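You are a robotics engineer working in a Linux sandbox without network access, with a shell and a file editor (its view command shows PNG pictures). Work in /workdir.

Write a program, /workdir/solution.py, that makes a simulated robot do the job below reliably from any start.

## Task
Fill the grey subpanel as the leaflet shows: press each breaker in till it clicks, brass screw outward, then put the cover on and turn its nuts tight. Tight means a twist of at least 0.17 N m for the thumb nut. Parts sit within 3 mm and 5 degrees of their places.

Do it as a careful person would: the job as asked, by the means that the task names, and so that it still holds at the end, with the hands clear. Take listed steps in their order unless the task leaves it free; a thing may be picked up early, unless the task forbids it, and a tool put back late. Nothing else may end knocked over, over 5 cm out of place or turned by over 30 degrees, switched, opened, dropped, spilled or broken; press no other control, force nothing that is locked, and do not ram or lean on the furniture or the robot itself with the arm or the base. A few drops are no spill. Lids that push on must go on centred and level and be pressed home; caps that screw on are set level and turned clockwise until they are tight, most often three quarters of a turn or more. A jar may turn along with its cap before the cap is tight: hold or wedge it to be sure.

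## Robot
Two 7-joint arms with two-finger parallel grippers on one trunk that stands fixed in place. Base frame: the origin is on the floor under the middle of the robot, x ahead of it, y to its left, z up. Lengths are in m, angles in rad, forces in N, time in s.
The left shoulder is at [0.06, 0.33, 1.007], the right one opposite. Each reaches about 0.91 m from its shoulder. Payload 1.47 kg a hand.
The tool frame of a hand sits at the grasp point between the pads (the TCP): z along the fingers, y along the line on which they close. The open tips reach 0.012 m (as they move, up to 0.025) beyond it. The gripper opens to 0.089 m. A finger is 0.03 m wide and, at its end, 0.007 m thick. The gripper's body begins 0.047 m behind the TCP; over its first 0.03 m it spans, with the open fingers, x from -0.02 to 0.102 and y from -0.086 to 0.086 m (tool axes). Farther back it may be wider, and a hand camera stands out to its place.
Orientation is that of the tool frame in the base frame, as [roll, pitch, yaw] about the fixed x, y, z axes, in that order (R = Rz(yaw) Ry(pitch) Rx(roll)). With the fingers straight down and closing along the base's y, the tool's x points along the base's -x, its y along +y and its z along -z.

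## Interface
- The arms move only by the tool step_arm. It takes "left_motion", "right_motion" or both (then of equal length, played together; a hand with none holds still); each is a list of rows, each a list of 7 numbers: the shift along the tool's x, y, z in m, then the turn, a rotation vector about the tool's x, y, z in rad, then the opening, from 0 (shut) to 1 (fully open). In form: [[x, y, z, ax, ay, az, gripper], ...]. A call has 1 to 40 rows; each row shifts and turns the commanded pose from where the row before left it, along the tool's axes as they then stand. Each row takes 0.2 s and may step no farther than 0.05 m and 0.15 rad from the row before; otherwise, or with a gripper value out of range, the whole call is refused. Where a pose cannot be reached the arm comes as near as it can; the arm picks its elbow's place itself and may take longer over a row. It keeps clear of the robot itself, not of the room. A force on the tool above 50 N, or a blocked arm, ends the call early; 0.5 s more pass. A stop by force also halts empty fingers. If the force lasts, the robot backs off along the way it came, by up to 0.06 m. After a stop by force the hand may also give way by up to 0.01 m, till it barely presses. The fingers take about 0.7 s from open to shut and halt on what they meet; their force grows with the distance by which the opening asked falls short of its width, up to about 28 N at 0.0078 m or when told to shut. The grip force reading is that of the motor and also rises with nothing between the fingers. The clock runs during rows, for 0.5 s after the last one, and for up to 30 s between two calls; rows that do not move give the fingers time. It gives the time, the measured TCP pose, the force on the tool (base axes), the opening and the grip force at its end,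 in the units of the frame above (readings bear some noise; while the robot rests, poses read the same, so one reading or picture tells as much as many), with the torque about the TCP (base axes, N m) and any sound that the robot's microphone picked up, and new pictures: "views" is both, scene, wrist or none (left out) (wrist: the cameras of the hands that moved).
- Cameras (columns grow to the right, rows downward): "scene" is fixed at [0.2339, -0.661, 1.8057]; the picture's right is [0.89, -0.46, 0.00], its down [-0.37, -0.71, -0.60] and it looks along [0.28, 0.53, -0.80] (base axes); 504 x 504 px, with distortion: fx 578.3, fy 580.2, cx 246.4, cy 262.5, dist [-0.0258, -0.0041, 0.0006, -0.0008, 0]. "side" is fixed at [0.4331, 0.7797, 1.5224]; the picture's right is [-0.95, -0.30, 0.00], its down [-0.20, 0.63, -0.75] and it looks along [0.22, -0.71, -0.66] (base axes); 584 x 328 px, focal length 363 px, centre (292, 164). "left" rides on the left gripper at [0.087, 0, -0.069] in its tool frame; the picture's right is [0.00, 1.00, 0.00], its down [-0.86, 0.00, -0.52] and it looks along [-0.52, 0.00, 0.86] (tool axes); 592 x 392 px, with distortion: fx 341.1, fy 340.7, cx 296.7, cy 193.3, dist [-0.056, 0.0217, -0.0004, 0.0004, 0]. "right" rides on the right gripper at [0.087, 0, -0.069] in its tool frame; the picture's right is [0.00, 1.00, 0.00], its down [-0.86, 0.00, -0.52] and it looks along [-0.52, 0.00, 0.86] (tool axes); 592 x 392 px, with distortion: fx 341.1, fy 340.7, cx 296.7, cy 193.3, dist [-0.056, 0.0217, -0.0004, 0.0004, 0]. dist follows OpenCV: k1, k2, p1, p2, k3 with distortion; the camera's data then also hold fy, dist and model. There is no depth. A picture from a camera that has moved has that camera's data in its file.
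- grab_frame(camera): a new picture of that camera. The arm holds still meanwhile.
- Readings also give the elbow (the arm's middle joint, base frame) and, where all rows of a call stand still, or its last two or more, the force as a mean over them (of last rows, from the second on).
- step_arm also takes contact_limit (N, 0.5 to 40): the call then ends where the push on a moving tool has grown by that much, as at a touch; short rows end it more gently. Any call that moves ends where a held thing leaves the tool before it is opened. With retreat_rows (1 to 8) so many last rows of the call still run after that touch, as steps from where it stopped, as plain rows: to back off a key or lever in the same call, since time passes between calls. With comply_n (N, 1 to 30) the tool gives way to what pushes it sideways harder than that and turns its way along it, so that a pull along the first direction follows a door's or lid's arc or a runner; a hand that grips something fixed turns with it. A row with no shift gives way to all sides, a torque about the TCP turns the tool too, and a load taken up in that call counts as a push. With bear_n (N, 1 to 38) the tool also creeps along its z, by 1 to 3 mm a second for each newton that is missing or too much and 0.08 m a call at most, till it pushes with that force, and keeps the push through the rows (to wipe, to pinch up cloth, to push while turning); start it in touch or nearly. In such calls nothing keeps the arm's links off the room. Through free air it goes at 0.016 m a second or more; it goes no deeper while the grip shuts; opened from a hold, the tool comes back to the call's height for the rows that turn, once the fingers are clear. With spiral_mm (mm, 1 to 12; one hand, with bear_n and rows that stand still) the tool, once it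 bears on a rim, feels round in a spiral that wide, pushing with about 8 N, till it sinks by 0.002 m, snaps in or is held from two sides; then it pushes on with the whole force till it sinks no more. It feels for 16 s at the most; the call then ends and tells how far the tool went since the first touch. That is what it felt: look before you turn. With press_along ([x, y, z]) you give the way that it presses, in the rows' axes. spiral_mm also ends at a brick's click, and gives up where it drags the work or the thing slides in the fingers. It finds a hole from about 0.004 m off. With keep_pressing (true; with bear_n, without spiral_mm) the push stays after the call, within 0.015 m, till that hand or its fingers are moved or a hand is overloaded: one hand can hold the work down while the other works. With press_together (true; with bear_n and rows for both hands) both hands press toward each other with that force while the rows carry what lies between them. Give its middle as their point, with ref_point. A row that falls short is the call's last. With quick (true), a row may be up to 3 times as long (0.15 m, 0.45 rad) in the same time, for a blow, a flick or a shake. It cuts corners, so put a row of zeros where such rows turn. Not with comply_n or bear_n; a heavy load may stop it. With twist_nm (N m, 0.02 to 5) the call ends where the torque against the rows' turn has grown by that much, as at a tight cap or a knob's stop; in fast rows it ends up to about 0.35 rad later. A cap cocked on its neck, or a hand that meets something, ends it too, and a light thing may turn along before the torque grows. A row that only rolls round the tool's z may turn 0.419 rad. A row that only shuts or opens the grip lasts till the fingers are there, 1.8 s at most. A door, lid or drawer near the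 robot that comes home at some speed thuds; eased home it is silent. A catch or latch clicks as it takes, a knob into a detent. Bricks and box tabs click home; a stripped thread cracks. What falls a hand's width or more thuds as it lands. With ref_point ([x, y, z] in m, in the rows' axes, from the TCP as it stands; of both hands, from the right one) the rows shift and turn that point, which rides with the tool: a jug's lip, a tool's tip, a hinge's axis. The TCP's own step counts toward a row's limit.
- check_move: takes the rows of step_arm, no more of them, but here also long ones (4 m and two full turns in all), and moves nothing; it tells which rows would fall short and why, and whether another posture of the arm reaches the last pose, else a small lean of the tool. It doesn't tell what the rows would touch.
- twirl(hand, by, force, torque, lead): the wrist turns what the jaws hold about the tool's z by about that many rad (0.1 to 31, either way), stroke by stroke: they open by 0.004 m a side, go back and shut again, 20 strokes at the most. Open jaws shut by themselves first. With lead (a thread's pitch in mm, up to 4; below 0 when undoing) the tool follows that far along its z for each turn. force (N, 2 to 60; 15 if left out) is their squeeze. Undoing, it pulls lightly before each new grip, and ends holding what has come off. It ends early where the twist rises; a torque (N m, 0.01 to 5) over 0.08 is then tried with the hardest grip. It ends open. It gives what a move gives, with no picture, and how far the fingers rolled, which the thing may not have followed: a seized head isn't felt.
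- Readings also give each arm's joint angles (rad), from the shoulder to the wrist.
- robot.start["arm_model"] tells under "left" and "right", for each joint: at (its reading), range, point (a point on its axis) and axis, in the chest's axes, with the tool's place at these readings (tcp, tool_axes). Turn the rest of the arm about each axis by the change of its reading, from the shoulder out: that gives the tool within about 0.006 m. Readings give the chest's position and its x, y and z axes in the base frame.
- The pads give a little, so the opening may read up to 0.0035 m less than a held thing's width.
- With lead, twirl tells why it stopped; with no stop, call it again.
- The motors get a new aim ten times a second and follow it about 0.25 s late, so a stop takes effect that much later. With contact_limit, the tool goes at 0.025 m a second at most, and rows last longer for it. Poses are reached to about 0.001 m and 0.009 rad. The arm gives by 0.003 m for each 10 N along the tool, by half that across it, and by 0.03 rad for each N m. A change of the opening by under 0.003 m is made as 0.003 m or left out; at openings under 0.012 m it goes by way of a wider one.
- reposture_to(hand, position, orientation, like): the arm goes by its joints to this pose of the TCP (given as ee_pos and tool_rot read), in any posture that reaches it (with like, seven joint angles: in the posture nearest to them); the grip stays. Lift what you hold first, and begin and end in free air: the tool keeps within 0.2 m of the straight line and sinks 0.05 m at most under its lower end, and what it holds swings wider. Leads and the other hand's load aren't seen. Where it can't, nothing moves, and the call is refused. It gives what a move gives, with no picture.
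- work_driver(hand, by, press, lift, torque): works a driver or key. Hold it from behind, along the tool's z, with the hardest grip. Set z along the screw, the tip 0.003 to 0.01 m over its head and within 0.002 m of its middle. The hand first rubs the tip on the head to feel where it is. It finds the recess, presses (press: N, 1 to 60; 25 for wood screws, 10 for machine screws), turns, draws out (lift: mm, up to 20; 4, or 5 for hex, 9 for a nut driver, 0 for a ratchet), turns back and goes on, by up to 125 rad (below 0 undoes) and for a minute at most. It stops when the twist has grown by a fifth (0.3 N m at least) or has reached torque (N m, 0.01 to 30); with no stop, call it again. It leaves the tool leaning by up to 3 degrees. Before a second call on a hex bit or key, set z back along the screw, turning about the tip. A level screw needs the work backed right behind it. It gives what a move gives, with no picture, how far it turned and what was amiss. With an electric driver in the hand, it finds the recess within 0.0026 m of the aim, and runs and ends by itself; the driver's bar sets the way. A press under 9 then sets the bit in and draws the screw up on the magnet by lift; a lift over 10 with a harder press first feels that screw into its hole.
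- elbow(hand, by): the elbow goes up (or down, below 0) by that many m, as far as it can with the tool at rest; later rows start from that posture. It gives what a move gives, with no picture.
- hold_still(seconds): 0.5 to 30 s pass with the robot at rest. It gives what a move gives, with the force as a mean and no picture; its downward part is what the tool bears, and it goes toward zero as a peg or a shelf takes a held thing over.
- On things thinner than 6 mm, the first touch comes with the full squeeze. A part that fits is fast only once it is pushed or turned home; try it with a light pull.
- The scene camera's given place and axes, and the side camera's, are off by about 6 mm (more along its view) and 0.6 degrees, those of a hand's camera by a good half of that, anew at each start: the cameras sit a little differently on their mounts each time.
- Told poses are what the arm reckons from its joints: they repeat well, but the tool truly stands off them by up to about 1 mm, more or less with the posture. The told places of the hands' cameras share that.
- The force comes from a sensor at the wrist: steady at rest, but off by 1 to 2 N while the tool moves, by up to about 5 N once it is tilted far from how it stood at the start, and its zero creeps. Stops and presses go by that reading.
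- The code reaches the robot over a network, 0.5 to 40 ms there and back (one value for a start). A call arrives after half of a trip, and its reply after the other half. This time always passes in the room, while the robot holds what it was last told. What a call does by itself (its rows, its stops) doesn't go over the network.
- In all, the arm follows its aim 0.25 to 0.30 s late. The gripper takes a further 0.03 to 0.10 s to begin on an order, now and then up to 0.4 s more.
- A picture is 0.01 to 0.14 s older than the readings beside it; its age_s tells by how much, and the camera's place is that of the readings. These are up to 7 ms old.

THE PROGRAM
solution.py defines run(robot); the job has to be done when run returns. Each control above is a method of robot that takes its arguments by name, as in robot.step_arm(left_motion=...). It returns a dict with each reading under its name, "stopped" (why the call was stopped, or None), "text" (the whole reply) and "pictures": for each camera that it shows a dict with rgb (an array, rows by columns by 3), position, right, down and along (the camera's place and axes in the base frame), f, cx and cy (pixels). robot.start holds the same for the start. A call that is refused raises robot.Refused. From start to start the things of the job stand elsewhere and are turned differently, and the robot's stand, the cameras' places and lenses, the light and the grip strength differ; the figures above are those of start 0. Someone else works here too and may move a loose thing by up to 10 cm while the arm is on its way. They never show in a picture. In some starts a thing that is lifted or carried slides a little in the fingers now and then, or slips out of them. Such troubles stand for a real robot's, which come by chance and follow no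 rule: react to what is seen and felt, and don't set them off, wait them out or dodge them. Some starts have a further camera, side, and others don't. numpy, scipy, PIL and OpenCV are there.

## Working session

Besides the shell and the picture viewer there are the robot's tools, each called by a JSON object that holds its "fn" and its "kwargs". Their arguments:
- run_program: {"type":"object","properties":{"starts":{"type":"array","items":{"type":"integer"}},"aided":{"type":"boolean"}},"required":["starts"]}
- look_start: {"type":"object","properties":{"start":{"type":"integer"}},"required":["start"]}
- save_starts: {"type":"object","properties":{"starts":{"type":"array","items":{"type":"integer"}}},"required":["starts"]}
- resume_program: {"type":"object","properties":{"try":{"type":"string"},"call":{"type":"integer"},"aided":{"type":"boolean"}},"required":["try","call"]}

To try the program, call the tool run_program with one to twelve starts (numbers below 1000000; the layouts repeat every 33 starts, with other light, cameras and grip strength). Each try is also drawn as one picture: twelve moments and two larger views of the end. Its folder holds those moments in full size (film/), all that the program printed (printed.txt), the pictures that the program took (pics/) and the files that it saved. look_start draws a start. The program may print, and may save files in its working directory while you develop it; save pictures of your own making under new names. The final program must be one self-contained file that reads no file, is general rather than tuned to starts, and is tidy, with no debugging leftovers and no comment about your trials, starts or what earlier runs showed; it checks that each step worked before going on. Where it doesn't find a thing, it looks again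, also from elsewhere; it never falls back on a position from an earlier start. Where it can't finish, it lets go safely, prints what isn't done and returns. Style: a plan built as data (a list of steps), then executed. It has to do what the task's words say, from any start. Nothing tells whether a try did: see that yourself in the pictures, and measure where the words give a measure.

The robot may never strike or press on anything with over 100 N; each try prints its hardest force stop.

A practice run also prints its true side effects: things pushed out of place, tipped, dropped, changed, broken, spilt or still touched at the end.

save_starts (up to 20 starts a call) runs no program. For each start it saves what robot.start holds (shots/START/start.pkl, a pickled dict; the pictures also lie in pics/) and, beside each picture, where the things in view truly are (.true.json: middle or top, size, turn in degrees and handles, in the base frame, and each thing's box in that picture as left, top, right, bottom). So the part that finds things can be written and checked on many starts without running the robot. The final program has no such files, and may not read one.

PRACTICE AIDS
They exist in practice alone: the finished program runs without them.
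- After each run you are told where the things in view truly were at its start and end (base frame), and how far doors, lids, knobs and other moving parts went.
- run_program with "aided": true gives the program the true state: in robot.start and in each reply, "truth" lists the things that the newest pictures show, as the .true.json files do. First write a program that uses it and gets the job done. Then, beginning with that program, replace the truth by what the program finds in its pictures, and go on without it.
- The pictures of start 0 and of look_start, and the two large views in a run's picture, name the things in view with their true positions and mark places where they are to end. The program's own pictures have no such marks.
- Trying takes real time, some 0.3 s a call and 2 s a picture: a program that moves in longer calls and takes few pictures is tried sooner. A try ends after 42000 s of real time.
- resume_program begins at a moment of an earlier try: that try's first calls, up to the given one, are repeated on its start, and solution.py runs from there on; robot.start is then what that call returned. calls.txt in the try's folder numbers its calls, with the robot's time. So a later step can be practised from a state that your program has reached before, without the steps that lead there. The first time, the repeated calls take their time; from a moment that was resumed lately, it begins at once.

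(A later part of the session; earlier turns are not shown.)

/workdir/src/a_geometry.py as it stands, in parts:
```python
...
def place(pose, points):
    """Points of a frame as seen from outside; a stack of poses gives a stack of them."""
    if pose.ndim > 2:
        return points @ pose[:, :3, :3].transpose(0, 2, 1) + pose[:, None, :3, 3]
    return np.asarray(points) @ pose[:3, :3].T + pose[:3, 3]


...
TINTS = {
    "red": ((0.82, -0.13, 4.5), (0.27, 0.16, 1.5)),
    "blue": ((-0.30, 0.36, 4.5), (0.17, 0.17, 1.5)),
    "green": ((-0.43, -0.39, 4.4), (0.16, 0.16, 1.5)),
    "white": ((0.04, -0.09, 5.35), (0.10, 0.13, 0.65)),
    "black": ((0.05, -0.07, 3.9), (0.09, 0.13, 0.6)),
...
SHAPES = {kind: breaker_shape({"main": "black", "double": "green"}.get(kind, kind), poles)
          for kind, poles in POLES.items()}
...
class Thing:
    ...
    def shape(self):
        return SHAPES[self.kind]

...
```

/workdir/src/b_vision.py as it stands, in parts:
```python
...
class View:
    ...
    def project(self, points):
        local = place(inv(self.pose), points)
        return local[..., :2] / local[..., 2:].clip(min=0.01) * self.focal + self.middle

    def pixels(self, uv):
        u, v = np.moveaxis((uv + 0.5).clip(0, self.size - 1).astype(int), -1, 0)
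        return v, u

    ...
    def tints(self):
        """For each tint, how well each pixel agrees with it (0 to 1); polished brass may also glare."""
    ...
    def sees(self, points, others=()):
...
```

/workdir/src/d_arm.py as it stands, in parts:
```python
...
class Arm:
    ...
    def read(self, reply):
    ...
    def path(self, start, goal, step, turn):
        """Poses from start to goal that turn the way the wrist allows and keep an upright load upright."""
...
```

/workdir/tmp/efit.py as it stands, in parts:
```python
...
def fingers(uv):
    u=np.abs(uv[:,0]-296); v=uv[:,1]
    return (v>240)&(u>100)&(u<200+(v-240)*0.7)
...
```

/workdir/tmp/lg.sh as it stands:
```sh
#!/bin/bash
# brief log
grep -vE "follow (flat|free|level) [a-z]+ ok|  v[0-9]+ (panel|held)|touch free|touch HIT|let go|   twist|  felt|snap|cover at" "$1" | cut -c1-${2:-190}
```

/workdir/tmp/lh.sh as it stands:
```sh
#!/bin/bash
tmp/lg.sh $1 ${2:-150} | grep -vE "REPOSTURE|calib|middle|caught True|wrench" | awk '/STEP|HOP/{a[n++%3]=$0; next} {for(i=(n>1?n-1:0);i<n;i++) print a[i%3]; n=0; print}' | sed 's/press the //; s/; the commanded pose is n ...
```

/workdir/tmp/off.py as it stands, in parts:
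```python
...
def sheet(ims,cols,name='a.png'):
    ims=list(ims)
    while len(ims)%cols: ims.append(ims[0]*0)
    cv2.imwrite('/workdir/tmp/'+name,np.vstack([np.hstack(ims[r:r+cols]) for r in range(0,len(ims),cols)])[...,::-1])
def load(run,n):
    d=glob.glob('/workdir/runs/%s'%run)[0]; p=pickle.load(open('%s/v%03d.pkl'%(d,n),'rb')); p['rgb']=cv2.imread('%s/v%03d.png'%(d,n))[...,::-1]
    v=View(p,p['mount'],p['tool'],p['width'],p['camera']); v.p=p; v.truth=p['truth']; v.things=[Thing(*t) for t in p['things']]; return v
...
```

{"fn": "run_program", "kwargs": {"starts": [200,206,210,211,212,213], "aided": true}}

```text
start 200: the program ran to its end; ended at 2141 s after 1256 calls; force stops 0; side effects: none; picture: runs/024_start200/film.png
truly, at the start (base frame, m): main breaker middle [0.595, 0.274, 0.776], turned -102.0 degrees; red breaker middle [0.818, -0.293, 0.775], turned -84.0 degrees; red breaker middle [0.804, -0.44, 0.775], turned -87.0 degrees; blue breaker middle [0.746, -0.205, 0.775], turned -78.0 degrees; white breaker middle [0.694, -0.413, 0.775], turned -67.0 degrees; blue breaker middle [0.713, -0.303, 0.775], turned -95.0 degrees; blue breaker middle [0.563, -0.308, 0.775], turned -111.0 degrees; blue breaker middle [0.592, -0.428, 0.775], turned -92.0 degrees; red breaker middle [0.597, -0.203, 0.775], turned -78.0 degrees; double breaker middle [0.578, 0.166, 0.776], turned -85.0 degrees; white breaker middle [0.572, -0.374, 0.775], turned -87.0 degrees; red breaker middle [0.595, -0.255, 0.775], turned -90.0 degrees; double breaker middle [0.594, 0.369, 0.776], turned -113.0 degrees; panel cover middle [0.77, 0.302, 0.767], turned -90.0 degrees; thumb nut middle [0.566, 0.09, 0.747], turned -100.0 degrees; thumb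 nut middle [0.532, -0.011, 0.747], turned -90.0 degrees
truly, at the end (base frame, m): main breaker middle [0.676, 0.056, 0.786], turned -90.0 degrees; red breaker middle [0.676, 0.018, 0.786], turned -90.0 degrees; red breaker middle [0.675, -0.008, 0.786], turned -90.0 degrees; blue breaker middle [0.675, -0.033, 0.786], turned -90.0 degrees; white breaker middle [0.754, -0.033, 0.786], turned 90.0 degrees; blue breaker middle [0.755, 0.069, 0.786], turned 90.0 degrees; blue breaker middle [0.675, -0.109, 0.786], turned -90.0 degrees; blue breaker middle [0.675, -0.084, 0.786], turned -90.0 degrees; red breaker middle [0.755, 0.043, 0.786], turned 90.0 degrees; double breaker middle [0.754, -0.097, 0.786], turned 90.0 degrees; white breaker middle [0.675, -0.058, 0.786], turned -90.0 degrees; red breaker middle [0.754, -0.058, 0.786], turned 90.0 degrees; double breaker middle [0.755, 0.005, 0.786], turned 90.0 degrees; panel cover middle [0.716, -0.022, 0.816], turned -90.0 degrees; thumb nut middle [0.62, 0.1, 0.813], turned -90.0 degrees; thumb nut middle [0.81, 0.1, 0.813], turned -84.0 degrees
undone 0

start 206: the program ran to its end; ended at 2351 s after 1484 calls; force stops 0; side effects: none; picture: runs/024_start206/film.png
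truly, at the start (base frame, m): main breaker middle [0.556, 0.285, 0.776], turned -91.0 degrees; red breaker middle [0.828, -0.227, 0.775], turned -57.0 degrees; red breaker middle [0.837, -0.324, 0.775], turned -119.0 degrees; blue breaker middle [0.718, -0.198, 0.775], turned -102.0 degrees; white breaker middle [0.729, -0.32, 0.775], turned -95.0 degrees; blue breaker middle [0.73, -0.263, 0.775], turned -95.0 degrees; blue breaker middle [0.585, -0.313, 0.775], turned -96.0 degrees; blue breaker middle [0.647, -0.464, 0.775], turned -83.0 degrees; red breaker middle [0.623, -0.198, 0.775], turned -73.0 degrees; double breaker middle [0.571, 0.18, 0.776], turned -79.0 degrees; white breaker middle [0.698, -0.418, 0.775], turned -90.0 degrees; red breaker middle [0.637, -0.255, 0.775], turned -93.0 degrees; double breaker middle [0.587, 0.4, 0.776], turned -52.0 degrees; panel cover middle [0.77, 0.302, 0.767], turned -90.0 degrees; thumb nut middle [0.553, 0.117, 0.747], turned -92.0 degrees; thumb nut middle [0.566, 0.003, 0.747], turned -106.0 degrees
truly, at the end (base frame, m): main breaker middle [0.676, 0.056, 0.786], turned -90.0 degrees; red breaker middle [0.675, -0.008, 0.786], turned -90.0 degrees; red breaker middle [0.676, 0.018, 0.786], turned -90.0 degrees; blue breaker middle [0.675, -0.109, 0.786], turned -90.0 degrees; white breaker middle [0.754, -0.033, 0.786], turned 90.0 degrees; blue breaker middle [0.675, -0.033, 0.786], turned -90.0 degrees; blue breaker middle [0.755, 0.069, 0.786], turned 90.0 degrees; blue breaker middle [0.675, -0.084, 0.786], turned -90.0 degrees; red breaker middle [0.754, -0.058, 0.786], turned 90.0 degrees; double breaker middle [0.754, -0.097, 0.786], turned 90.0 degrees; white breaker middle [0.675, -0.058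, 0.786], turned -90.0 degrees; red breaker middle [0.755, 0.043, 0.786], turned 90.0 degrees; double breaker middle [0.755, 0.005, 0.786], turned 90.0 degrees; panel cover middle [0.715, -0.02, 0.816], turned -90.0 degrees; thumb nut middle [0.62, 0.1, 0.813], turned -78.0 degrees; thumb nut middle [0.81, 0.1, 0.813], turned -116.0 degrees
undone 0

start 210: the program ran to its end; ended at 2269 s after 1297 calls; force stops 0; side effects: none; picture: runs/024_start210/film.png
truly, at the start (base frame, m): main breaker middle [0.574, 0.285, 0.776], turned -83.0 degrees; red breaker middle [0.731, -0.308, 0.775], turned -95.0 degrees; red breaker middle [0.825, -0.303, 0.775], turned -128.0 degrees; blue breaker middle [0.716, -0.202, 0.775], turned -74.0 degrees; white breaker middle [0.784, -0.372, 0.775], turned -96.0 degrees; blue breaker middle [0.691, -0.257, 0.775], turned -91.0 degrees; blue breaker middle [0.614, -0.304, 0.775], turned -84.0 degrees; blue breaker middle [0.591, -0.457, 0.775], turned -83.0 degrees; red breaker middle [0.597, -0.194, 0.775], turned -91.0 degrees; double breaker middle [0.584, 0.172, 0.776], turned -94.0 degrees; white breaker middle [0.647, -0.383, 0.775], turned -82.0 degrees; red breaker middle [0.565, -0.242, 0.775], turned -81.0 degrees; double breaker middle [0.59, 0.413, 0.776], turned -63.0 degrees; panel cover middle [0.77, 0.302, 0.767], turned -90.0 degrees; thumb nut middle [0.549, 0.071, 0.747], turned -71.0 degrees; thumb nut middle [0.577, 0.026, 0.747], turned -89.0 degrees
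truly, at the end (base frame, m): main breaker middle [0.675, 0.056, 0.786], turned -90.0 degrees; red breaker middle [0.676, -0.007, 0.786], turned -90.0 degrees; red breaker middle [0.675, 0.018, 0.786], turned -90.0 degrees; blue breaker middle [0.675, -0.084, 0.786], turned -90.0 degrees; white breaker middle [0.675, -0.058, 0.786], turned -90.0 degrees; blue breaker middle [0.755, 0.069, 0.786], turned 90.0 degrees; blue breaker middle [0.676, -0.033, 0.786], turned -90.0 degrees; blue breaker middle [0.675, -0.109, 0.786], turned -90.0 degrees; red breaker middle [0.755, -0.058, 0.786], turned 90.0 degrees; double breaker middle [0.755, 0.005, 0.786], turned 90.0 degrees; white breaker middle [0.755, -0.033, 0.786], turned 90.0 degrees; red breaker middle [0.755, 0.043, 0.786], turned 90.0 degrees; double breaker middle [0.755, -0.096, 0.786], turned 90.0 degrees; panel cover middle [0.715, -0.02, 0.816], turned -90.0 degrees; thumb nut middle [0.62, 0.1, 0.813], turned -63.0 degrees; thumb nut middle [0.81, 0.1, 0.813], turned -83.0 degrees
undone 0

start 211: the program ran to its end; ended at 2084 s after 1266 calls; force stops 0; side effects: none; picture: runs/024_start211/film.png
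truly, at the start (base frame, m): main breaker middle [0.593, 0.284, 0.776], turned -91.0 degrees; red breaker middle [0.743, -0.306, 0.775], turned -76.0 degrees; red breaker middle [0.814, -0.38, 0.775], turned -97.0 degrees; blue breaker middle [0.753, -0.209, 0.775], turned -97.0 degrees; white breaker middle [0.718, -0.398, 0.775], turned -78.0 degrees; blue breaker middle [0.705, -0.255, 0.775], turned -90.0 degrees; blue breaker middle [0.604, -0.308, 0.775], turned -75.0 degrees; blue breaker middle [0.633, -0.461, 0.775], turned -99.0 degrees; red breaker middle [0.618, -0.2, 0.775], turned -71.0 degrees; double breaker middle [0.591, 0.206, 0.776], turned -73.0 degrees; white breaker middle [0.62, -0.408, 0.775], turned -83.0 degrees; red breaker middle [0.595, -0.255, 0.775], turned -90.0 degrees; double breaker middle [0.566, 0.406, 0.776], turned -116.0 degrees; panel cover middle [0.77, 0.302, 0.767], turned -90.0 degrees; thumb nut middle [0.54, 0.058, 0.747], turned -75.0 degrees; thumb nut middle [0.551, 0.109, 0.747], turned -114.0 degrees
truly, at the end (base frame, m): main breaker middle [0.676, 0.056, 0.786], turned -90.0 degrees; red breaker middle [0.755, 0.043, 0.786], turned 90.0 degrees; red breaker middle [0.676, 0.018, 0.786], turned -90.0 degrees; blue breaker middle [0.755, 0.069, 0.786], turned 90.0 degrees; white breaker middle [0.754, -0.033, 0.786], turned 90.0 degrees; blue breaker middle [0.675, -0.033, 0.786], turned -90.0 degrees; blue breaker middle [0.675, -0.109, 0.786], turned -90.0 degrees; blue breaker middle [0.675, -0.084, 0.786], turned -90.0 degrees; red breaker middle [0.754, -0.058, 0.786], turned 90.0 degrees; double breaker middle [0.754, -0.097, 0.786], turned 90.0 degrees; white breaker middle [0.675, -0.058, 0.786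], turned -90.0 degrees; red breaker middle [0.675, -0.008, 0.786], turned -90.0 degrees; double breaker middle [0.755, 0.005, 0.786], turned 90.0 degrees; panel cover middle [0.715, -0.02, 0.816], turned -90.0 degrees; thumb nut middle [0.81, -0.14, 0.813], turned -105.0 degrees; thumb nut middle [0.62, 0.1, 0.813], turned -101.0 degrees
undone 0

start 212: the program ran to its end; ended at 2285 s after 1306 calls; force stops 0; side effects: none; picture: runs/024_start212/film.png
truly, at the start (base frame, m): main breaker middle [0.573, 0.292, 0.776], turned -88.0 degrees; red breaker middle [0.759, -0.317, 0.775], turned -102.0 degrees; red breaker middle [0.703, -0.439, 0.775], turned -74.0 degrees; blue breaker middle [0.692, -0.208, 0.775], turned -89.0 degrees; white breaker middle [0.705, -0.377, 0.775], turned -76.0 degrees; blue breaker middle [0.812, -0.256, 0.775], turned -106.0 degrees; blue breaker middle [0.62, -0.313, 0.775], turned -80.0 degrees; blue breaker middle [0.576, -0.442, 0.775], turned -95.0 degrees; red breaker middle [0.599, -0.204, 0.775], turned -78.0 degrees; double breaker middle [0.58, 0.213, 0.776], turned -71.0 degrees; white breaker middle [0.585, -0.369, 0.775], turned -101.0 degrees; red breaker middle [0.571, -0.262, 0.775], turned -83.0 degrees; double breaker middle [0.568, 0.389, 0.776], turned -123.0 degrees; panel cover middle [0.77, 0.302, 0.767], turned -90.0 degrees; thumb nut middle [0.564, 0.082, 0.747], turned -102.0 degrees; thumb nut middle [0.556, 0.031, 0.747], turned -66.0 degrees
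truly, at the end (base frame, m): main breaker middle [0.676, 0.056, 0.786], turned -90.0 degrees; red breaker middle [0.755, 0.043, 0.786], turned 90.0 degrees; red breaker middle [0.754, -0.058, 0.786], turned 90.0 degrees; blue breaker middle [0.755, 0.069, 0.786], turned 90.0 degrees; white breaker middle [0.754, -0.033, 0.786], turned 90.0 degrees; blue breaker middle [0.675, -0.033, 0.786], turned -90.0 degrees; blue breaker middle [0.675, -0.109, 0.786], turned -90.0 degrees; blue breaker middle [0.675, -0.084, 0.786], turned -90.0 degrees; red breaker middle [0.676, 0.018, 0.786], turned -90.0 degrees; double breaker middle [0.754, -0.097, 0.786], turned 90.0 degrees; white breaker middle [0.675, -0.058, 0.786], turned -90.0 degrees; red breaker middle [0.675, -0.008, 0.786], turned -90.0 degrees; double breaker middle [0.755, 0.005, 0.786], turned 90.0 degrees; panel cover middle [0.716, -0.02, 0.816], turned -90.0 degrees; thumb nut middle [0.62, 0.1, 0.813], turned -87.0 degrees; thumb nut middle [0.62, -0.14, 0.813], turned -74.0 degrees
undone 0

start 213: the program ran to its end; ended at 1024 s after 400 calls; force stops 0; side effects: none; picture: runs/024_start213/film.png
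truly, at the start (base frame, m): main breaker middle [0.578, 0.282, 0.776], turned -95.0 degrees; red breaker middle [0.756, -0.295, 0.775], turned -90.0 degrees; red breaker middle [0.816, -0.357, 0.775], turned -69.0 degrees; blue breaker middle [0.805, -0.221, 0.775], turned -76.0 degrees; white breaker middle [0.687, -0.39, 0.775], turned -81.0 degrees; blue breaker middle [0.69, -0.207, 0.775], turned -102.0 degrees; blue breaker middle [0.599, -0.304, 0.775], turned -100.0 degrees; blue breaker middle [0.573, -0.422, 0.775], turned -110.0 degrees; red breaker middle [0.563, -0.189, 0.775], turned -114.0 degrees; double breaker middle [0.596, 0.174, 0.776], turned -113.0 degrees; white breaker middle [0.591, -0.359, 0.775], turned -86.0 degrees; red breaker middle [0.576, -0.255, 0.775], turned -91.0 degrees; double breaker middle [0.571, 0.402, 0.776], turned -122.0 degrees; panel cover middle [0.77, 0.302, 0.767], turned -90.0 degrees; thumb nut middle [0.565, 0.105, 0.747], turned -86.0 degrees; thumb nut middle [0.562, 0.054, 0.747], turned -87.0 degrees
truly, at the end (base frame, m): main breaker middle [0.578, 0.282, 0.776], turned -95.0 degrees; red breaker middle [0.756, -0.295, 0.775], turned -90.0 degrees; red breaker middle [0.816, -0.357, 0.775], turned -69.0 degrees; blue breaker middle [0.805, -0.221, 0.775], turned -76.0 degrees; white breaker middle [0.687, -0.39, 0.775], turned -81.0 degrees; blue breaker middle [0.69, -0.207, 0.775], turned -102.0 degrees; blue breaker middle [0.599, -0.304, 0.775], turned -100.0 degrees; blue breaker middle [0.573, -0.422, 0.775], turned -110.0 degrees; red breaker middle [0.563, -0.189, 0.775], turned -114.0 degrees; double breaker middle [0.596, 0.174, 0.776], turned -113.0 degrees; white breaker middle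 [0.591, -0.359, 0.775], turned -86.0 degrees; red breaker middle [0.576, -0.255, 0.775], turned -91.0 degrees; double breaker middle [0.571, 0.402, 0.776], turned -122.0 degrees; panel cover middle [0.77, 0.302, 0.767], turned -90.0 degrees; thumb nut middle [0.565, 0.105, 0.747], turned -86.0 degrees; thumb nut middle [0.562, 0.054, 0.747], turned -87.0 degrees
undone 19
```

```bash
cd /workdir; head -60 runs/024_start213/log.txt | cut -c1-200
```

```text
    0 c0 STEP find the panel real 0
   62 c25  calib [715.5 -18.4 739.5  -0.    0.1   0.2] [ 1.7  1.2  0.4 -0.1 -0.1 -0.4] 0.87
   62 c25  middle 0.40
  106 c50  calib [716.3 -21.  739.4   0.3   0.2  -0.2] [ 0.5  0.1 -4.6 -0.2 -0.4  0. ] 0.84
  106 c50  middle 1.11
  106 c50 STEP find the parts real 142
  106 c50  parts {'main': 1, 'cover': 1} [] level 739.4
find the parts: not yet seen: {'main': 1, 'cover': 1}
  151 c57    REPOSTURE None left [ 56. -32. -57. 123. -27.  78.  10.] > [ 15. -17. -25. 123.  -7.  72.  -7.]
  186 c82  parts {'main': 1, 'cover': 1} [] level 739.4
find the parts: not yet seen: {'main': 1, 'cover': 1}
  261 c112  parts {'main': 1, 'cover': 1} [] level 739.4
find the parts: not yet seen: {'main': 1, 'cover': 1}
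  311 c123    REPOSTURE None left [ 118.   21. -138.  123.   15.   73.  -26.] > [ 15. -17. -25. 124.  -7.  72.  -7.]
  332 c134    REPOSTURE None right [ 58. -33. -58. 122. -28.  78.  12.] > [ 15. -17. -25. 124.  -7.  72.  -7.]
  350 c146  parts {'main': 1, 'cover': 1} [] level 739.4
find the parts: not yet seen: {'main': 1, 'cover': 1}
  426 c176  parts {'main': 1, 'cover': 1} [] level 739.4
find the parts: not yet seen: {'main': 1, 'cover': 1}
  504 c206    REPOSTURE None right [-48. -18.  31. 124.  10.  72. -21.] > [ 14. -17. -24. 124.  -7.  71.  -6.]
  508 c208  parts {'main': 1, 'cover': 1} [] level 739.4
find the parts: not yet seen: {'main': 1, 'cover': 1}
  580 c234    REPOSTURE None right [ 132.   18. -149.  123.   10.   72.  -21.] > [ 15. -17. -25. 123.  -7.  72.  -7.]
  591 c240  parts {'main': 1, 'cover': 1} [] level 739.4
find the parts: not yet seen: {'main': 1, 'cover': 1}
  633 c245    REPOSTURE None left [ 116.   22. -136.  123.   16.   73.  -27.] > [ 15. -17. -25. 124.  -7.  72.  -7.]
  672 c272  parts {'main': 1, 'cover': 1} [] level 739.4
find the parts: not yet seen: {'main': 1, 'cover': 1}
  716 c279    REPOSTURE None left [ 64. -38. -60. 122. -33.  81.  15.] > [ 15. -17. -25. 124.  -7.  72.  -7.]
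  752 c304  parts {'main': 1, 'cover': 1} [] level 739.4
find the parts: not yet seen: {'main': 1, 'cover': 1}
  828 c334  parts {'main': 1, 'cover': 1} [] level 739.4
find the parts: not yet seen: {'main': 1, 'cover': 1}
  882 c349    REPOSTURE None left [ 58. -33. -58. 122. -28.  79.  12.] > [ 15. -17. -25. 124.  -8.  72.  -6.]
  904 c360    REPOSTURE None right [-84. -34.  57. 123.  29.  78. -38.] > [ 14. -17. -24. 124.  -7.  72.  -7.]
  914 c368  parts {'main': 1, 'cover': 1} [] level 739.4
find the parts: not yet seen: {'main': 1, 'cover': 1}
  973 c385    REPOSTURE None left [-68. -23.  47. 123.  17.  74. -29.] > [ 15. -17. -24. 124.  -7.  72.  -6.]
  991 c399  parts {'main': 1, 'cover': 1} [] level 739.4
find the parts: not yet seen: {'main': 1, 'cover': 1}
 1024 c400 END ['find the parts'] 19 drift [0.3 0.5 1.4] real 2722 cpu 1509 rss 554
```

```bash
cd /workdir; for s in 200 206 210 211 212; do echo == $s; grep -E "calib|middle|parts" runs/024_start$s/log.txt | cut -c1-150; tmp/lh.sh runs/024_start$s/log.txt; done
```

```text
== 200
   62 c25  calib [714.2 -20.7 739.9   0.1   0.   -0. ] [ 2.4  2.4  2.4  0.2 -0.5  0.2] 0.89
   62 c25  middle 0.76
  124 c54  calib [715.1 -20.4 738.2  -0.2   0.2  -0.1] [-3.9 -2.4 -0.4 -0.1  0.4 -0. ] 0.89
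  124 c54  middle -0.66
  124 c54 STEP find the parts real 172
  124 c54  parts {} [] level 739.0
  124 c54 STEP find the parts real 172
  124 c54  parts {} [] level 739.0
  531 c312  HOP red [ 818.3 -292.8  773.9] tilt 0 right final c0.7 w25/34 lean 25>25 wind 4>-32 slack 68>117
  545 c320    !  stopped in row 4 (right hand): the held thing left the tool
red breaker into slot 4 of the near row: the red slipped from the fingers
  545 c320  RECOVER 1 v64
  546 c321   forget red [ 811.4 -277.4  874.5] truth[ -13.4  -80.6 -122.5] tilt 90
  558 c327   v67 found red [ 798.1 -357.5  751.2] tilt 90 trust 0.83/0.6 truth[-0.1 -0.5  0.8] tilt 90 real 1008
  558 c327   forget red [ 798.1 -357.5  751.2] truth[-0.1 -0.5  0.8] tilt 90
  605 c335   v70 found red [ 798.3 -358.   751.3] tilt 90 trust 0.84/0.6 truth[-0.3  0.   0.7] tilt 90 real 1073
  605 c335  recovered; missing {}
  873 c489  HOP blue [ 591.8 -427.6  774.7] tilt 0 right final c0.6 w25/34 lean 25>25 wind 11>-26 slack 285>157
  888 c497   v96 SLID blue [  3.8  -0.1 -10.8   0.3  -1.9  -0.3] e0.68 c0.76 s0.29 tilt 2.1 truth[-5.5 -0.8 -6.9] tilt 0
  893 c501   v97 SLID blue [-5.  -0.3 -8.  -0.6  2.2  0.5] e0.91 c0.85 s0.31 tilt 2.4 truth[-0.8 -0.6  1.5] tilt 2
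 1886 c1103  HOP nut [532.8 -11.1 746.1] tilt 0 left final c0.6 w22/36 lean 25>25 wind 16>14 slack 240>39
 2141 c1256 END [] 0 drift [0.3 0.7 1.6] real 3198 cpu 345 rss 528
== 206
   62 c25  calib [715.3 -19.8 739.7  -0.1  -0.   -0.1] [ 2.3 -0.8 -3.3  0.3  0.2  0.1] 0.87
   62 c25  middle -0.49
  107 c50  calib [714.6 -21.  740.2  -0.2   0.1  -0.1] [3.2 2.6 2.4 0.2 0.1 0.1] 0.86
  107 c50  middle 0.47
  107 c50 STEP find the parts real 143
  107 c50  parts {'main': 1} [] level 740.0
find the parts: not yet seen: {'main': 1}
  193 c84  parts {'main': 1} [] level 740.0
find the parts: not yet seen: {'main': 1}
  269 c114  parts {} [] level 740.0
  107 c50 STEP find the parts real 143
  107 c50  parts {'main': 1} [] level 740.0
find the parts: not yet seen: {'main': 1}
  193 c84  parts {'main': 1} [] level 740.0
find the parts: not yet seen: {'main': 1}
  269 c114  parts {} [] level 740.0
  663 c367  HOP red [ 827.4 -228.3  775.7] tilt 0 right final c0.7 w25/34 lean 25>25 wind 29>-33 slack 43>119
  680 c376   v90 SLID red [ 0.1 -0.2 -5.1  0.1  1.5 -0. ] e0.92 c0.88 s0.22 tilt 2.0 truth[-0.   0.6 -0.8] tilt 2
 1931 c1159  HOP nut [565.4   3.3 746.1] tilt 0 left final c0.6 w22/36 lean 25>25 wind 21>2 slack 219>42
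 2351 c1484 END [] 0 drift [0.3 0.6 1.2] real 3475 cpu 361 rss 545
== 210
   62 c25  calib [715.5 -20.2 739.8  -0.   -0.1  -0. ] [-0.1 -2.9 -0.1 -0.3 -0.   0.4] 0.88
   62 c25  middle 0.33
  124 c54  calib [715.3 -19.  738.6  -0.2  -0.1   0. ] [-1.1  0.5 -1.1 -0.3 -0.1 -0. ] 0.89
  124 c54  middle -0.12
  124 c54 STEP find the parts real 163
  124 c54  parts {} [] level 739.2
  124 c54 STEP find the parts real 163
  124 c54  parts {} [] level 739.2
  289 c147  HOP double [590.2 413.  775.3] tilt 0 left stage [600. 178.] tilt 0 c8.1 w50/59 lean 25>25 wind 22>-84 slack 285>186
  305 c155    !  stopped in row 4 (left hand): the held thing left the tool
double breaker into slot 7 of the far row: the double slipped from the fingers
  305 c155  RECOVER 1 v40
  306 c156   forget double [590.4 404.5 874.7] truth[-20.4   7.5 -98.7] tilt 0
  319 c162   v43 found double [570.6 411.3 775.3] tilt 0 trust 0.89/0.6 truth[-0.6  0.7  0.7] tilt 0 real 701
  319 c162   forget double [570.6 411.3 775.3] truth[-0.6  0.7  0.7] tilt 0
  373 c172   v46 found double [570.6 411.3 775.4] tilt 0 trust 0.90/0.6 truth[-0.6  0.7  0.6] tilt 0 real 779
  373 c172  recovered; missing {}
  373 c173  HOP double [570.6 411.3 775.4] tilt 0 left final c5.8 w50/59 lean 35>35 wind -159>38 slack 55>27
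  416 c179    !  stopped in row 4 (left hand): the held thing left the tool
double breaker into slot 7 of the far row: the double slipped from the fingers
  416 c179  RECOVER 2 v47
  417 c180   forget double [577.  389.5 874.5] truth[ -3.   35.5 -98.5] tilt 0
  431 c186   v50 found double [574.7 425.  775. ] tilt 0 trust 0.87/0.6 truth[-0.7 -0.   1. ] tilt 0 real 866
  431 c186   forget double [574.7 425.  775. ] truth[-0.7 -0.   1. ] tilt 0
  480 c196   v53 found double [574.6 425.  775.1] tilt 0 trust 0.89/0.6 truth[-0.6  0.   0.9] tilt 0 real 933
  480 c196  recovered; missing {}
  586 c247  HOP red [ 565.8 -241.4  774.9] tilt 0 right stage [606. 184.] tilt 0 c7.9 w25/34 lean 30>30 wind -1>63 slack 335>45
  607 c255   v64 SLID red [ 1.1 -0.1 -3.7 -2.  -0.3 -0. ] e0.98 c0.93 s0.24 tilt 2.1 truth[-0.2 -1.7  1.4] tilt 2
 2028 c1153  HOP nut [577.5  26.2 747.2] tilt 0 left final c0.6 w22/36 lean 25>25 wind 12>14 slack 224>41
 2269 c1297 END [] 0 drift [0.3 0.7 1.1] real 3472 cpu 425 rss 533
== 211
   62 c25  calib [715.4 -20.4 740.3   0.1  -0.   -0. ] [-0.3  0.9 -7.  -0.1  0.2 -0.1] 0.86
   62 c25  middle -0.08
  122 c54  calib [714.6 -20.3 738.6  -0.4   0.1  -0.1] [ 0.7 -2.2 -7.7 -0.4  0.4  0.4] 0.90
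  122 c54  middle -0.57
  122 c54 STEP find the parts real 169
  122 c54  parts {} [] level 739.5
  122 c54 STEP find the parts real 169
  122 c54  parts {} [] level 739.5
  157 c56  HOP main [593.3 284.4 776. ] tilt 0 left final c1.3 w50/59 lean 25>25 wind 5>28 slack 291>144
  180 c73   v27 SLID main [-0.4  0.1 -4.4 -0.2  1.1  0.2] e0.85 c0.82 s0.32 tilt 1.1 truth[-1.1  0.4 -0.8] tilt 1
  203 c94  HOP double [567.1 406.1 776. ] tilt 0 left final c2.3 w50/59 lean 25>25 wind 151>29 slack 112>49
  227 c106   v32 SLID double [-0.6 -0.  -6.3  0.3  3.5 -0. ] e0.84 c0.89 s0.28 tilt 3.6 truth[-0.6  0.   0.5] tilt 3
 1037 c661  HOP nut [542.2 -57.2 746.8] tilt 0 right final c0.6 w22/36 lean 25>25 wind -11>-17 slack 270>233
 1043 c664   v121 follow flat nut FAILED [0. 0. 0. 0. 0. 0.] e0.62 c0.25 s0.22  truth[-10.   70.1   0.6] tilt 0
 1490 c914  HOP nut [550.  -12.1 746.4] tilt 0 right final c0.6 w22/36 lean 25>25 wind -10>-17 slack 240>51
 1503 c921   forget nut [549.5 -10.9 746.4] truth[-9.5 68.9  0.6] tilt 0
turn nut 3 tight: the fingers did not close on the nut
 1503 c921  RECOVER 1 v135
 1527 c930   v138 found nut [531.4 -78.4 745.9] tilt 0 trust 0.95/0.6 truth[  8.6 136.4   1.1] tilt 0 real 2395
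 1527 c930   forget nut [531.4 -78.4 745.9] truth[  8.6 136.4   1.1] tilt 0
 1560 c938   v141 found nut [531.  -78.8 744.8] tilt 0 trust 0.93/0.6 truth[  9.  136.8   2.2] tilt 0 real 2430
 1560 c938  recovered; missing {}
 1831 c1107  HOP nut [531.  -78.8 744.8] tilt 0 left final c0.7 w22/36 lean 25>25 wind -34>20 slack 189>38
 2084 c1266 END [] 0 drift [0.3 0.6 0.9] real 3160 cpu 314 rss 527
== 212
   62 c25  calib [715.1 -19.6 739.4  -0.    0.   -0. ] [-2.1  4.8 -1.1  0.   0.3  0.1] 0.87
   62 c25  middle -0.20
  106 c50  calib [715.8 -19.9 740.1  -0.2  -0.1   0.1] [-1.8  2.4  0.8 -0.4  0.4 -0.3] 0.88
  106 c50  middle -0.92
  106 c50 STEP find the parts real 148
  106 c50  parts {} [] level 739.8
  106 c50 STEP find the parts real 148
  106 c50  parts {} [] level 739.8
  244 c129  HOP double [579.9 214.1 774.9] tilt 0 left final c5.6 w50/59 lean 35>35 wind -155>38 slack 45>28
  266 c138   v38 SLID double [ -1.7   0.1 -18.2   0.   -0.3  -0.5] e0.95 c0.93 s0.27 tilt 0.3 truth[ 0.4 -0.4  0.2] tilt 0
  500 c302  HOP red [ 599.2 -203.1  774.9] tilt 0 right final c2.2 w25/34 lean 30>30 wind -1>-35 slack 285>116
  516 c311   v65 SLID red [ 0.8  0.2 -2.4 -0.  -2.1  0.2] e0.86 c0.78 s0.27 tilt 2.2 truth[-1.  -0.8 -0.4] tilt 2
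  713 c447  HOP blue [ 619.6 -312.4  775.3] tilt 0 right final c1.7 w25/34 lean 25>25 wind 10>-30 slack 262>128
  727 c455    ! thud stopped in row 8 (right hand): the held thing left the tool
blue breaker into slot 5 of the near row: the blue slipped from the fingers
  727 c455  RECOVER 1 v85
  728 c456   forget blue [ 646.4 -178.4  874.9] truth[-28.4 -72.6 -98.9] tilt 0
  747 c464   v88 found blue [ 618.4 -250.8  774.5] tilt 0 trust 0.91/0.6 truth[-0.4 -0.2  1.5] tilt 0 real 1255
  747 c464   forget blue [ 618.4 -250.8  774.5] truth[-0.4 -0.2  1.5] tilt 0
  794 c472   v91 found blue [ 618.4 -250.   775. ] tilt 0 trust 0.90/0.6 truth[-0.4 -1.   1. ] tilt 0 real 1320
  794 c472  recovered; missing {}
  794 c473  HOP blue [ 618.4 -250.   775. ] tilt 0 right final c1.7 w25/34 lean 25>25 wind -1>-30 slack 258>128
  830 c480    !  stopped in row 4 (right hand): the held thing left the tool
blue breaker into slot 5 of the near row: the blue slipped from the fingers
  830 c480  RECOVER 2 v92
  830 c481   forget blue [ 618.9 -247.3  873.6] truth[  -8.9   36.3 -121.6] tilt 90
  844 c487   v95 found blue [ 610.2 -210.7  751.9] tilt 90 trust 0.87/0.6 truth[-0.2 -0.3  0.1] tilt 90 real 1407
  844 c487   forget blue [ 610.2 -210.7  751.9] truth[-0.2 -0.3  0.1] tilt 90
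  887 c495   v98 found blue [ 610.3 -210.5  751.7] tilt 90 trust 0.82/0.6 truth[-0.3 -0.5  0.3] tilt 90 real 1480
  887 c495  recovered; missing {}
  990 c550  HOP blue [ 630.5 -267.1  752.1] tilt 90 right stage [ 678. -206.] tilt 0 c25.4 w76/86 lean 55>35 wind -37>-86 slack 286>103
 1018 c558   v109 SLID blue [-0.8 -2.3 -1.1  2.5  0.3 -0.1] e0.79 c0.71 s0.29 tilt 2.7 truth[-0.7  3.  -0. ] tilt 1
 1217 c699  HOP cover [770.9 302.6 766.3] tilt 0 left final c3.7 w12/32 lean 25>25 wind -97>-70 slack 10>25
 1230 c705    !  stopped in row 4 (left hand): the held thing left the tool
put the cover on: the cover slipped from the fingers
 1230 c705  RECOVER 1 v132
 1231 c706   forget cover [770.  302.  795.2] truth[  2.   -1.  -28.2] tilt 0
 1252 c715   v135 found cover [771.6 302.1 766.1] tilt 0 trust 0.92/0.6 truth[ 0.4 -1.1  0.9] tilt 0 real 2043
 1252 c715  recovered; missing {}
 2023 c1142  HOP nut [568.1 -17.3 745.9] tilt 0 left final c0.6 w22/36 lean 25>25 wind 18>20 slack 206>38
 2285 c1306 END [] 0 drift [0.3 0.6 1.4] real 3497 cpu 404 rss 521
```

```bash
cd /workdir; cat > tmp/u1.py <<'EOF'
exec(open('/workdir/tmp/off.py').read())
ims=[load('024_start213',n).rgb.astype(np.uint8) for n in (1,2,3,4,5,6)]+[load('024_start206',n).rgb.astype(np.uint8) for n in (3,4,5)]
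sheet(ims,3)
EOF
python tmp/u1.py
```

```text
(no output)
```

View /workdir/tmp/a.png

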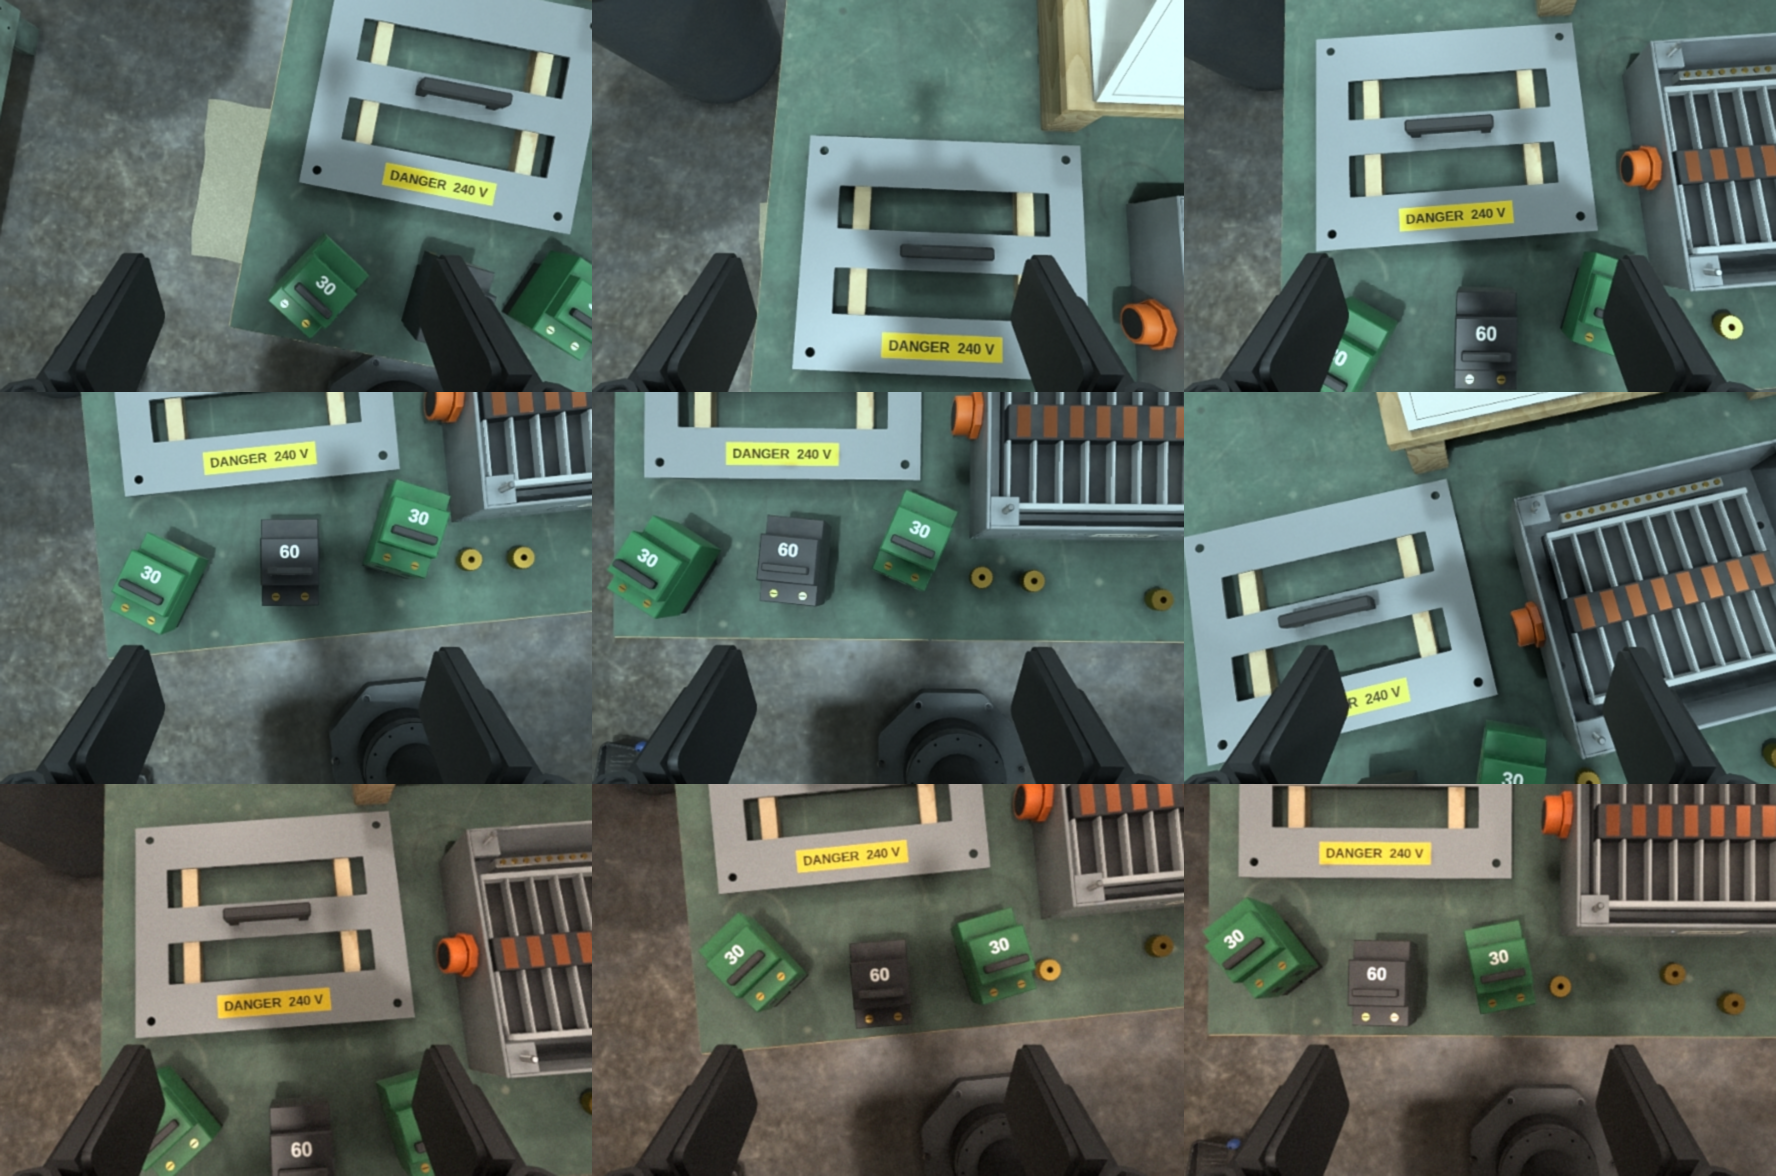

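```bash
cd /workdir; cat > tmp/u2.py <<'EOF'
exec(open('/workdir/tmp/off.py').read())
import os
def col(c): c=np.asarray(c,float); return np.array([np.log((c[0]+8)/(c[1]+8)),np.log((c[2]+8)/(c[1]+8)),np.log(c.mean()+8)])
seen=set()
for d in sorted(glob.glob('runs/0[12]*_start*'))[::-1]:
    s=d.split('start')[1]
    if s in seen or not os.path.exists(d+'/v030.pkl'): continue
    try:
        P=[pickle.load(open(d+'/v%03d.pkl'%n,'rb')) for n in range(1,31)]
        k=[i for i,p in enumerate(P) if len(p['things'])>10][0]
    except Exception as e: print(d,e); continue
    seen.add(s)
    things=[Thing(*t) for t in P[k]['things'] if t[0] in SHAPES]
    R={}
    for n in range(1,k+1):
        v=load(d.split('/')[1],n); 
        ms=[p['mount'] for p in P if p['camera']==v.camera]; v.mount=ms[-1]
        r=R.setdefault(v.camera,{})
        m=np.zeros(v.rgb.shape[:2],np.uint8)
        for c in v.fingers[0:1]+v.fingers[4:5]: cv2.fillConvexPoly(m,cv2.convexHull(v.project(c).astype(np.int32)),1)
        m=cv2.erode(m,np.ones((15,15)))>0
        r.setdefault('finger',[]).append(np.median(v.rgb[m],0)[None])
        for t in things:
            pr=place(t.pose,t.shape.probes)
            if not len(pr): continue
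            ok=v.sees(pr,things)
            for ti in set(t.shape.tints[ok]):
                name=list(TINTS)[ti]; key=(t.kind if t.kind in('panel','cover','main') else '')+name
                r.setdefault(key,[]).append(v.rgb[v.pixels(v.project(pr[ok&(t.shape.tints==ti)]))])
    for cam,r in R.items():
        r={k:col(np.median(np.vstack(x),0)) for k,x in r.items()}
        pickle.dump(r,open('tmp/col_%s_%s.pkl'%(s,cam),'wb'))
        print(s,cam[0],' '.join('%s%s'%(k,r[k]) for k in ('finger','panelgrey','covergrey','mainblack','white') if k in r))
EOF
python tmp/u2.py
```

```text
213 l finger[-0.15  0.01  3.73] panelgrey[-0.15  0.04  5.22]
213 r finger[ 0.05 -0.09  3.77] panelgrey[ 0.02 -0.05  5.1 ] white[ 0.04 -0.11  5.26]
212 l finger[-0.   -0.07  3.72] panelgrey[-0.03 -0.01  5.29] covergrey[-0.03 -0.    5.32] mainblack[-0.06 -0.1   4.34]
212 r finger[-0.06 -0.03  3.79] panelgrey[-0.08  0.02  5.21] covergrey[-0.09  0.02  5.37] white[-0.05 -0.04  5.29]
211 l finger[ 0.06 -0.13  3.7 ] panelgrey[ 0.03 -0.07  5.14] covergrey[ 0.03 -0.07  5.22] mainblack[ 0.06 -0.09  4.52]
211 r finger[ 0.05 -0.11  3.66] panelgrey[ 0.   -0.07  5.06] covergrey[ 0.   -0.06  5.09] white[ 0.04 -0.13  5.15]
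210 l finger[ 0.06 -0.12  3.63] panelgrey[ 0.04 -0.03  5.01] covergrey[ 0.04 -0.03  5.09] mainblack[ 0.02 -0.11  4.24]
210 r finger[ 0.09 -0.06  3.7 ] panelgrey[ 0.04 -0.02  5.08] covergrey[ 0.05 -0.03  5.24] white[ 0.09 -0.08  5.25]
206 l finger[ 0.08 -0.1   3.63] panelgrey[ 0.05 -0.05  5.06] covergrey[ 0.04 -0.05  5.13]
206 r finger[ 0.08 -0.08  3.7 ] panelgrey[ 0.05 -0.07  4.77] covergrey[ 0.04 -0.06  4.94] white[ 0.07 -0.12  5.13]
200 l finger[-0.01 -0.04  3.95] panelgrey[-0.01 -0.03  5.23] covergrey[-0.   -0.04  5.26] mainblack[ 0.   -0.06  4.47]
200 r finger[ 0.07 -0.1   3.82] panelgrey[ 0.05 -0.08  4.99] covergrey[ 0.06 -0.09  5.03] white[ 0.08 -0.13  5.24]
205 l finger[ 0.04 -0.16  3.67] panelgrey[ 0.03 -0.09  5.2 ] covergrey[ 0.03 -0.09  5.27] mainblack[ 0.05 -0.15  3.98]
205 r finger[ 0.08 -0.13  3.83] panelgrey[ 0.03 -0.09  5.19] covergrey[ 0.04 -0.09  5.34] white[ 0.05 -0.12  5.38]
204 l finger[ 0.05 -0.04  3.8 ] panelgrey[0.01 0.01 5.34] covergrey[0.01 0.01 5.41] mainblack[ 0.04 -0.03  4.03]
204 r finger[-0.01  0.01  3.86] panelgrey[-0.04  0.04  5.22] covergrey[-0.04  0.05  5.35] white[-0.02 -0.01  5.39]
203 l finger[ 0.05 -0.08  3.87] panelgrey[ 0.02 -0.03  5.35] covergrey[ 0.02 -0.02  5.47] mainblack[ 0.04 -0.06  4.28]
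203 r finger[ 0.08 -0.09  3.81] panelgrey[ 0.04 -0.05  5.32] covergrey[ 0.04 -0.04  5.37] white[ 0.02 -0.06  5.51]
201 l finger[ 0.02 -0.04  3.82] panelgrey[0.   0.   5.31] covergrey[-0.    0.01  5.36] mainblack[-0.01 -0.04  4.22]
201 r finger[ 0.01 -0.01  3.87] panelgrey[-0.02  0.    5.1 ] covergrey[-0.02  0.03  5.36] white[ 0.   -0.03  5.27]
202 l finger[ 0.09 -0.13  3.62] panelgrey[ 0.06 -0.11  5.02] covergrey[ 0.07 -0.13  5.08] mainblack[ 0.08 -0.17  3.97]
202 r finger[ 0.02 -0.09  3.76] panelgrey[ 0.04 -0.1   4.92] covergrey[ 0.04 -0.1   4.97] white[ 0.06 -0.15  5.28]
```

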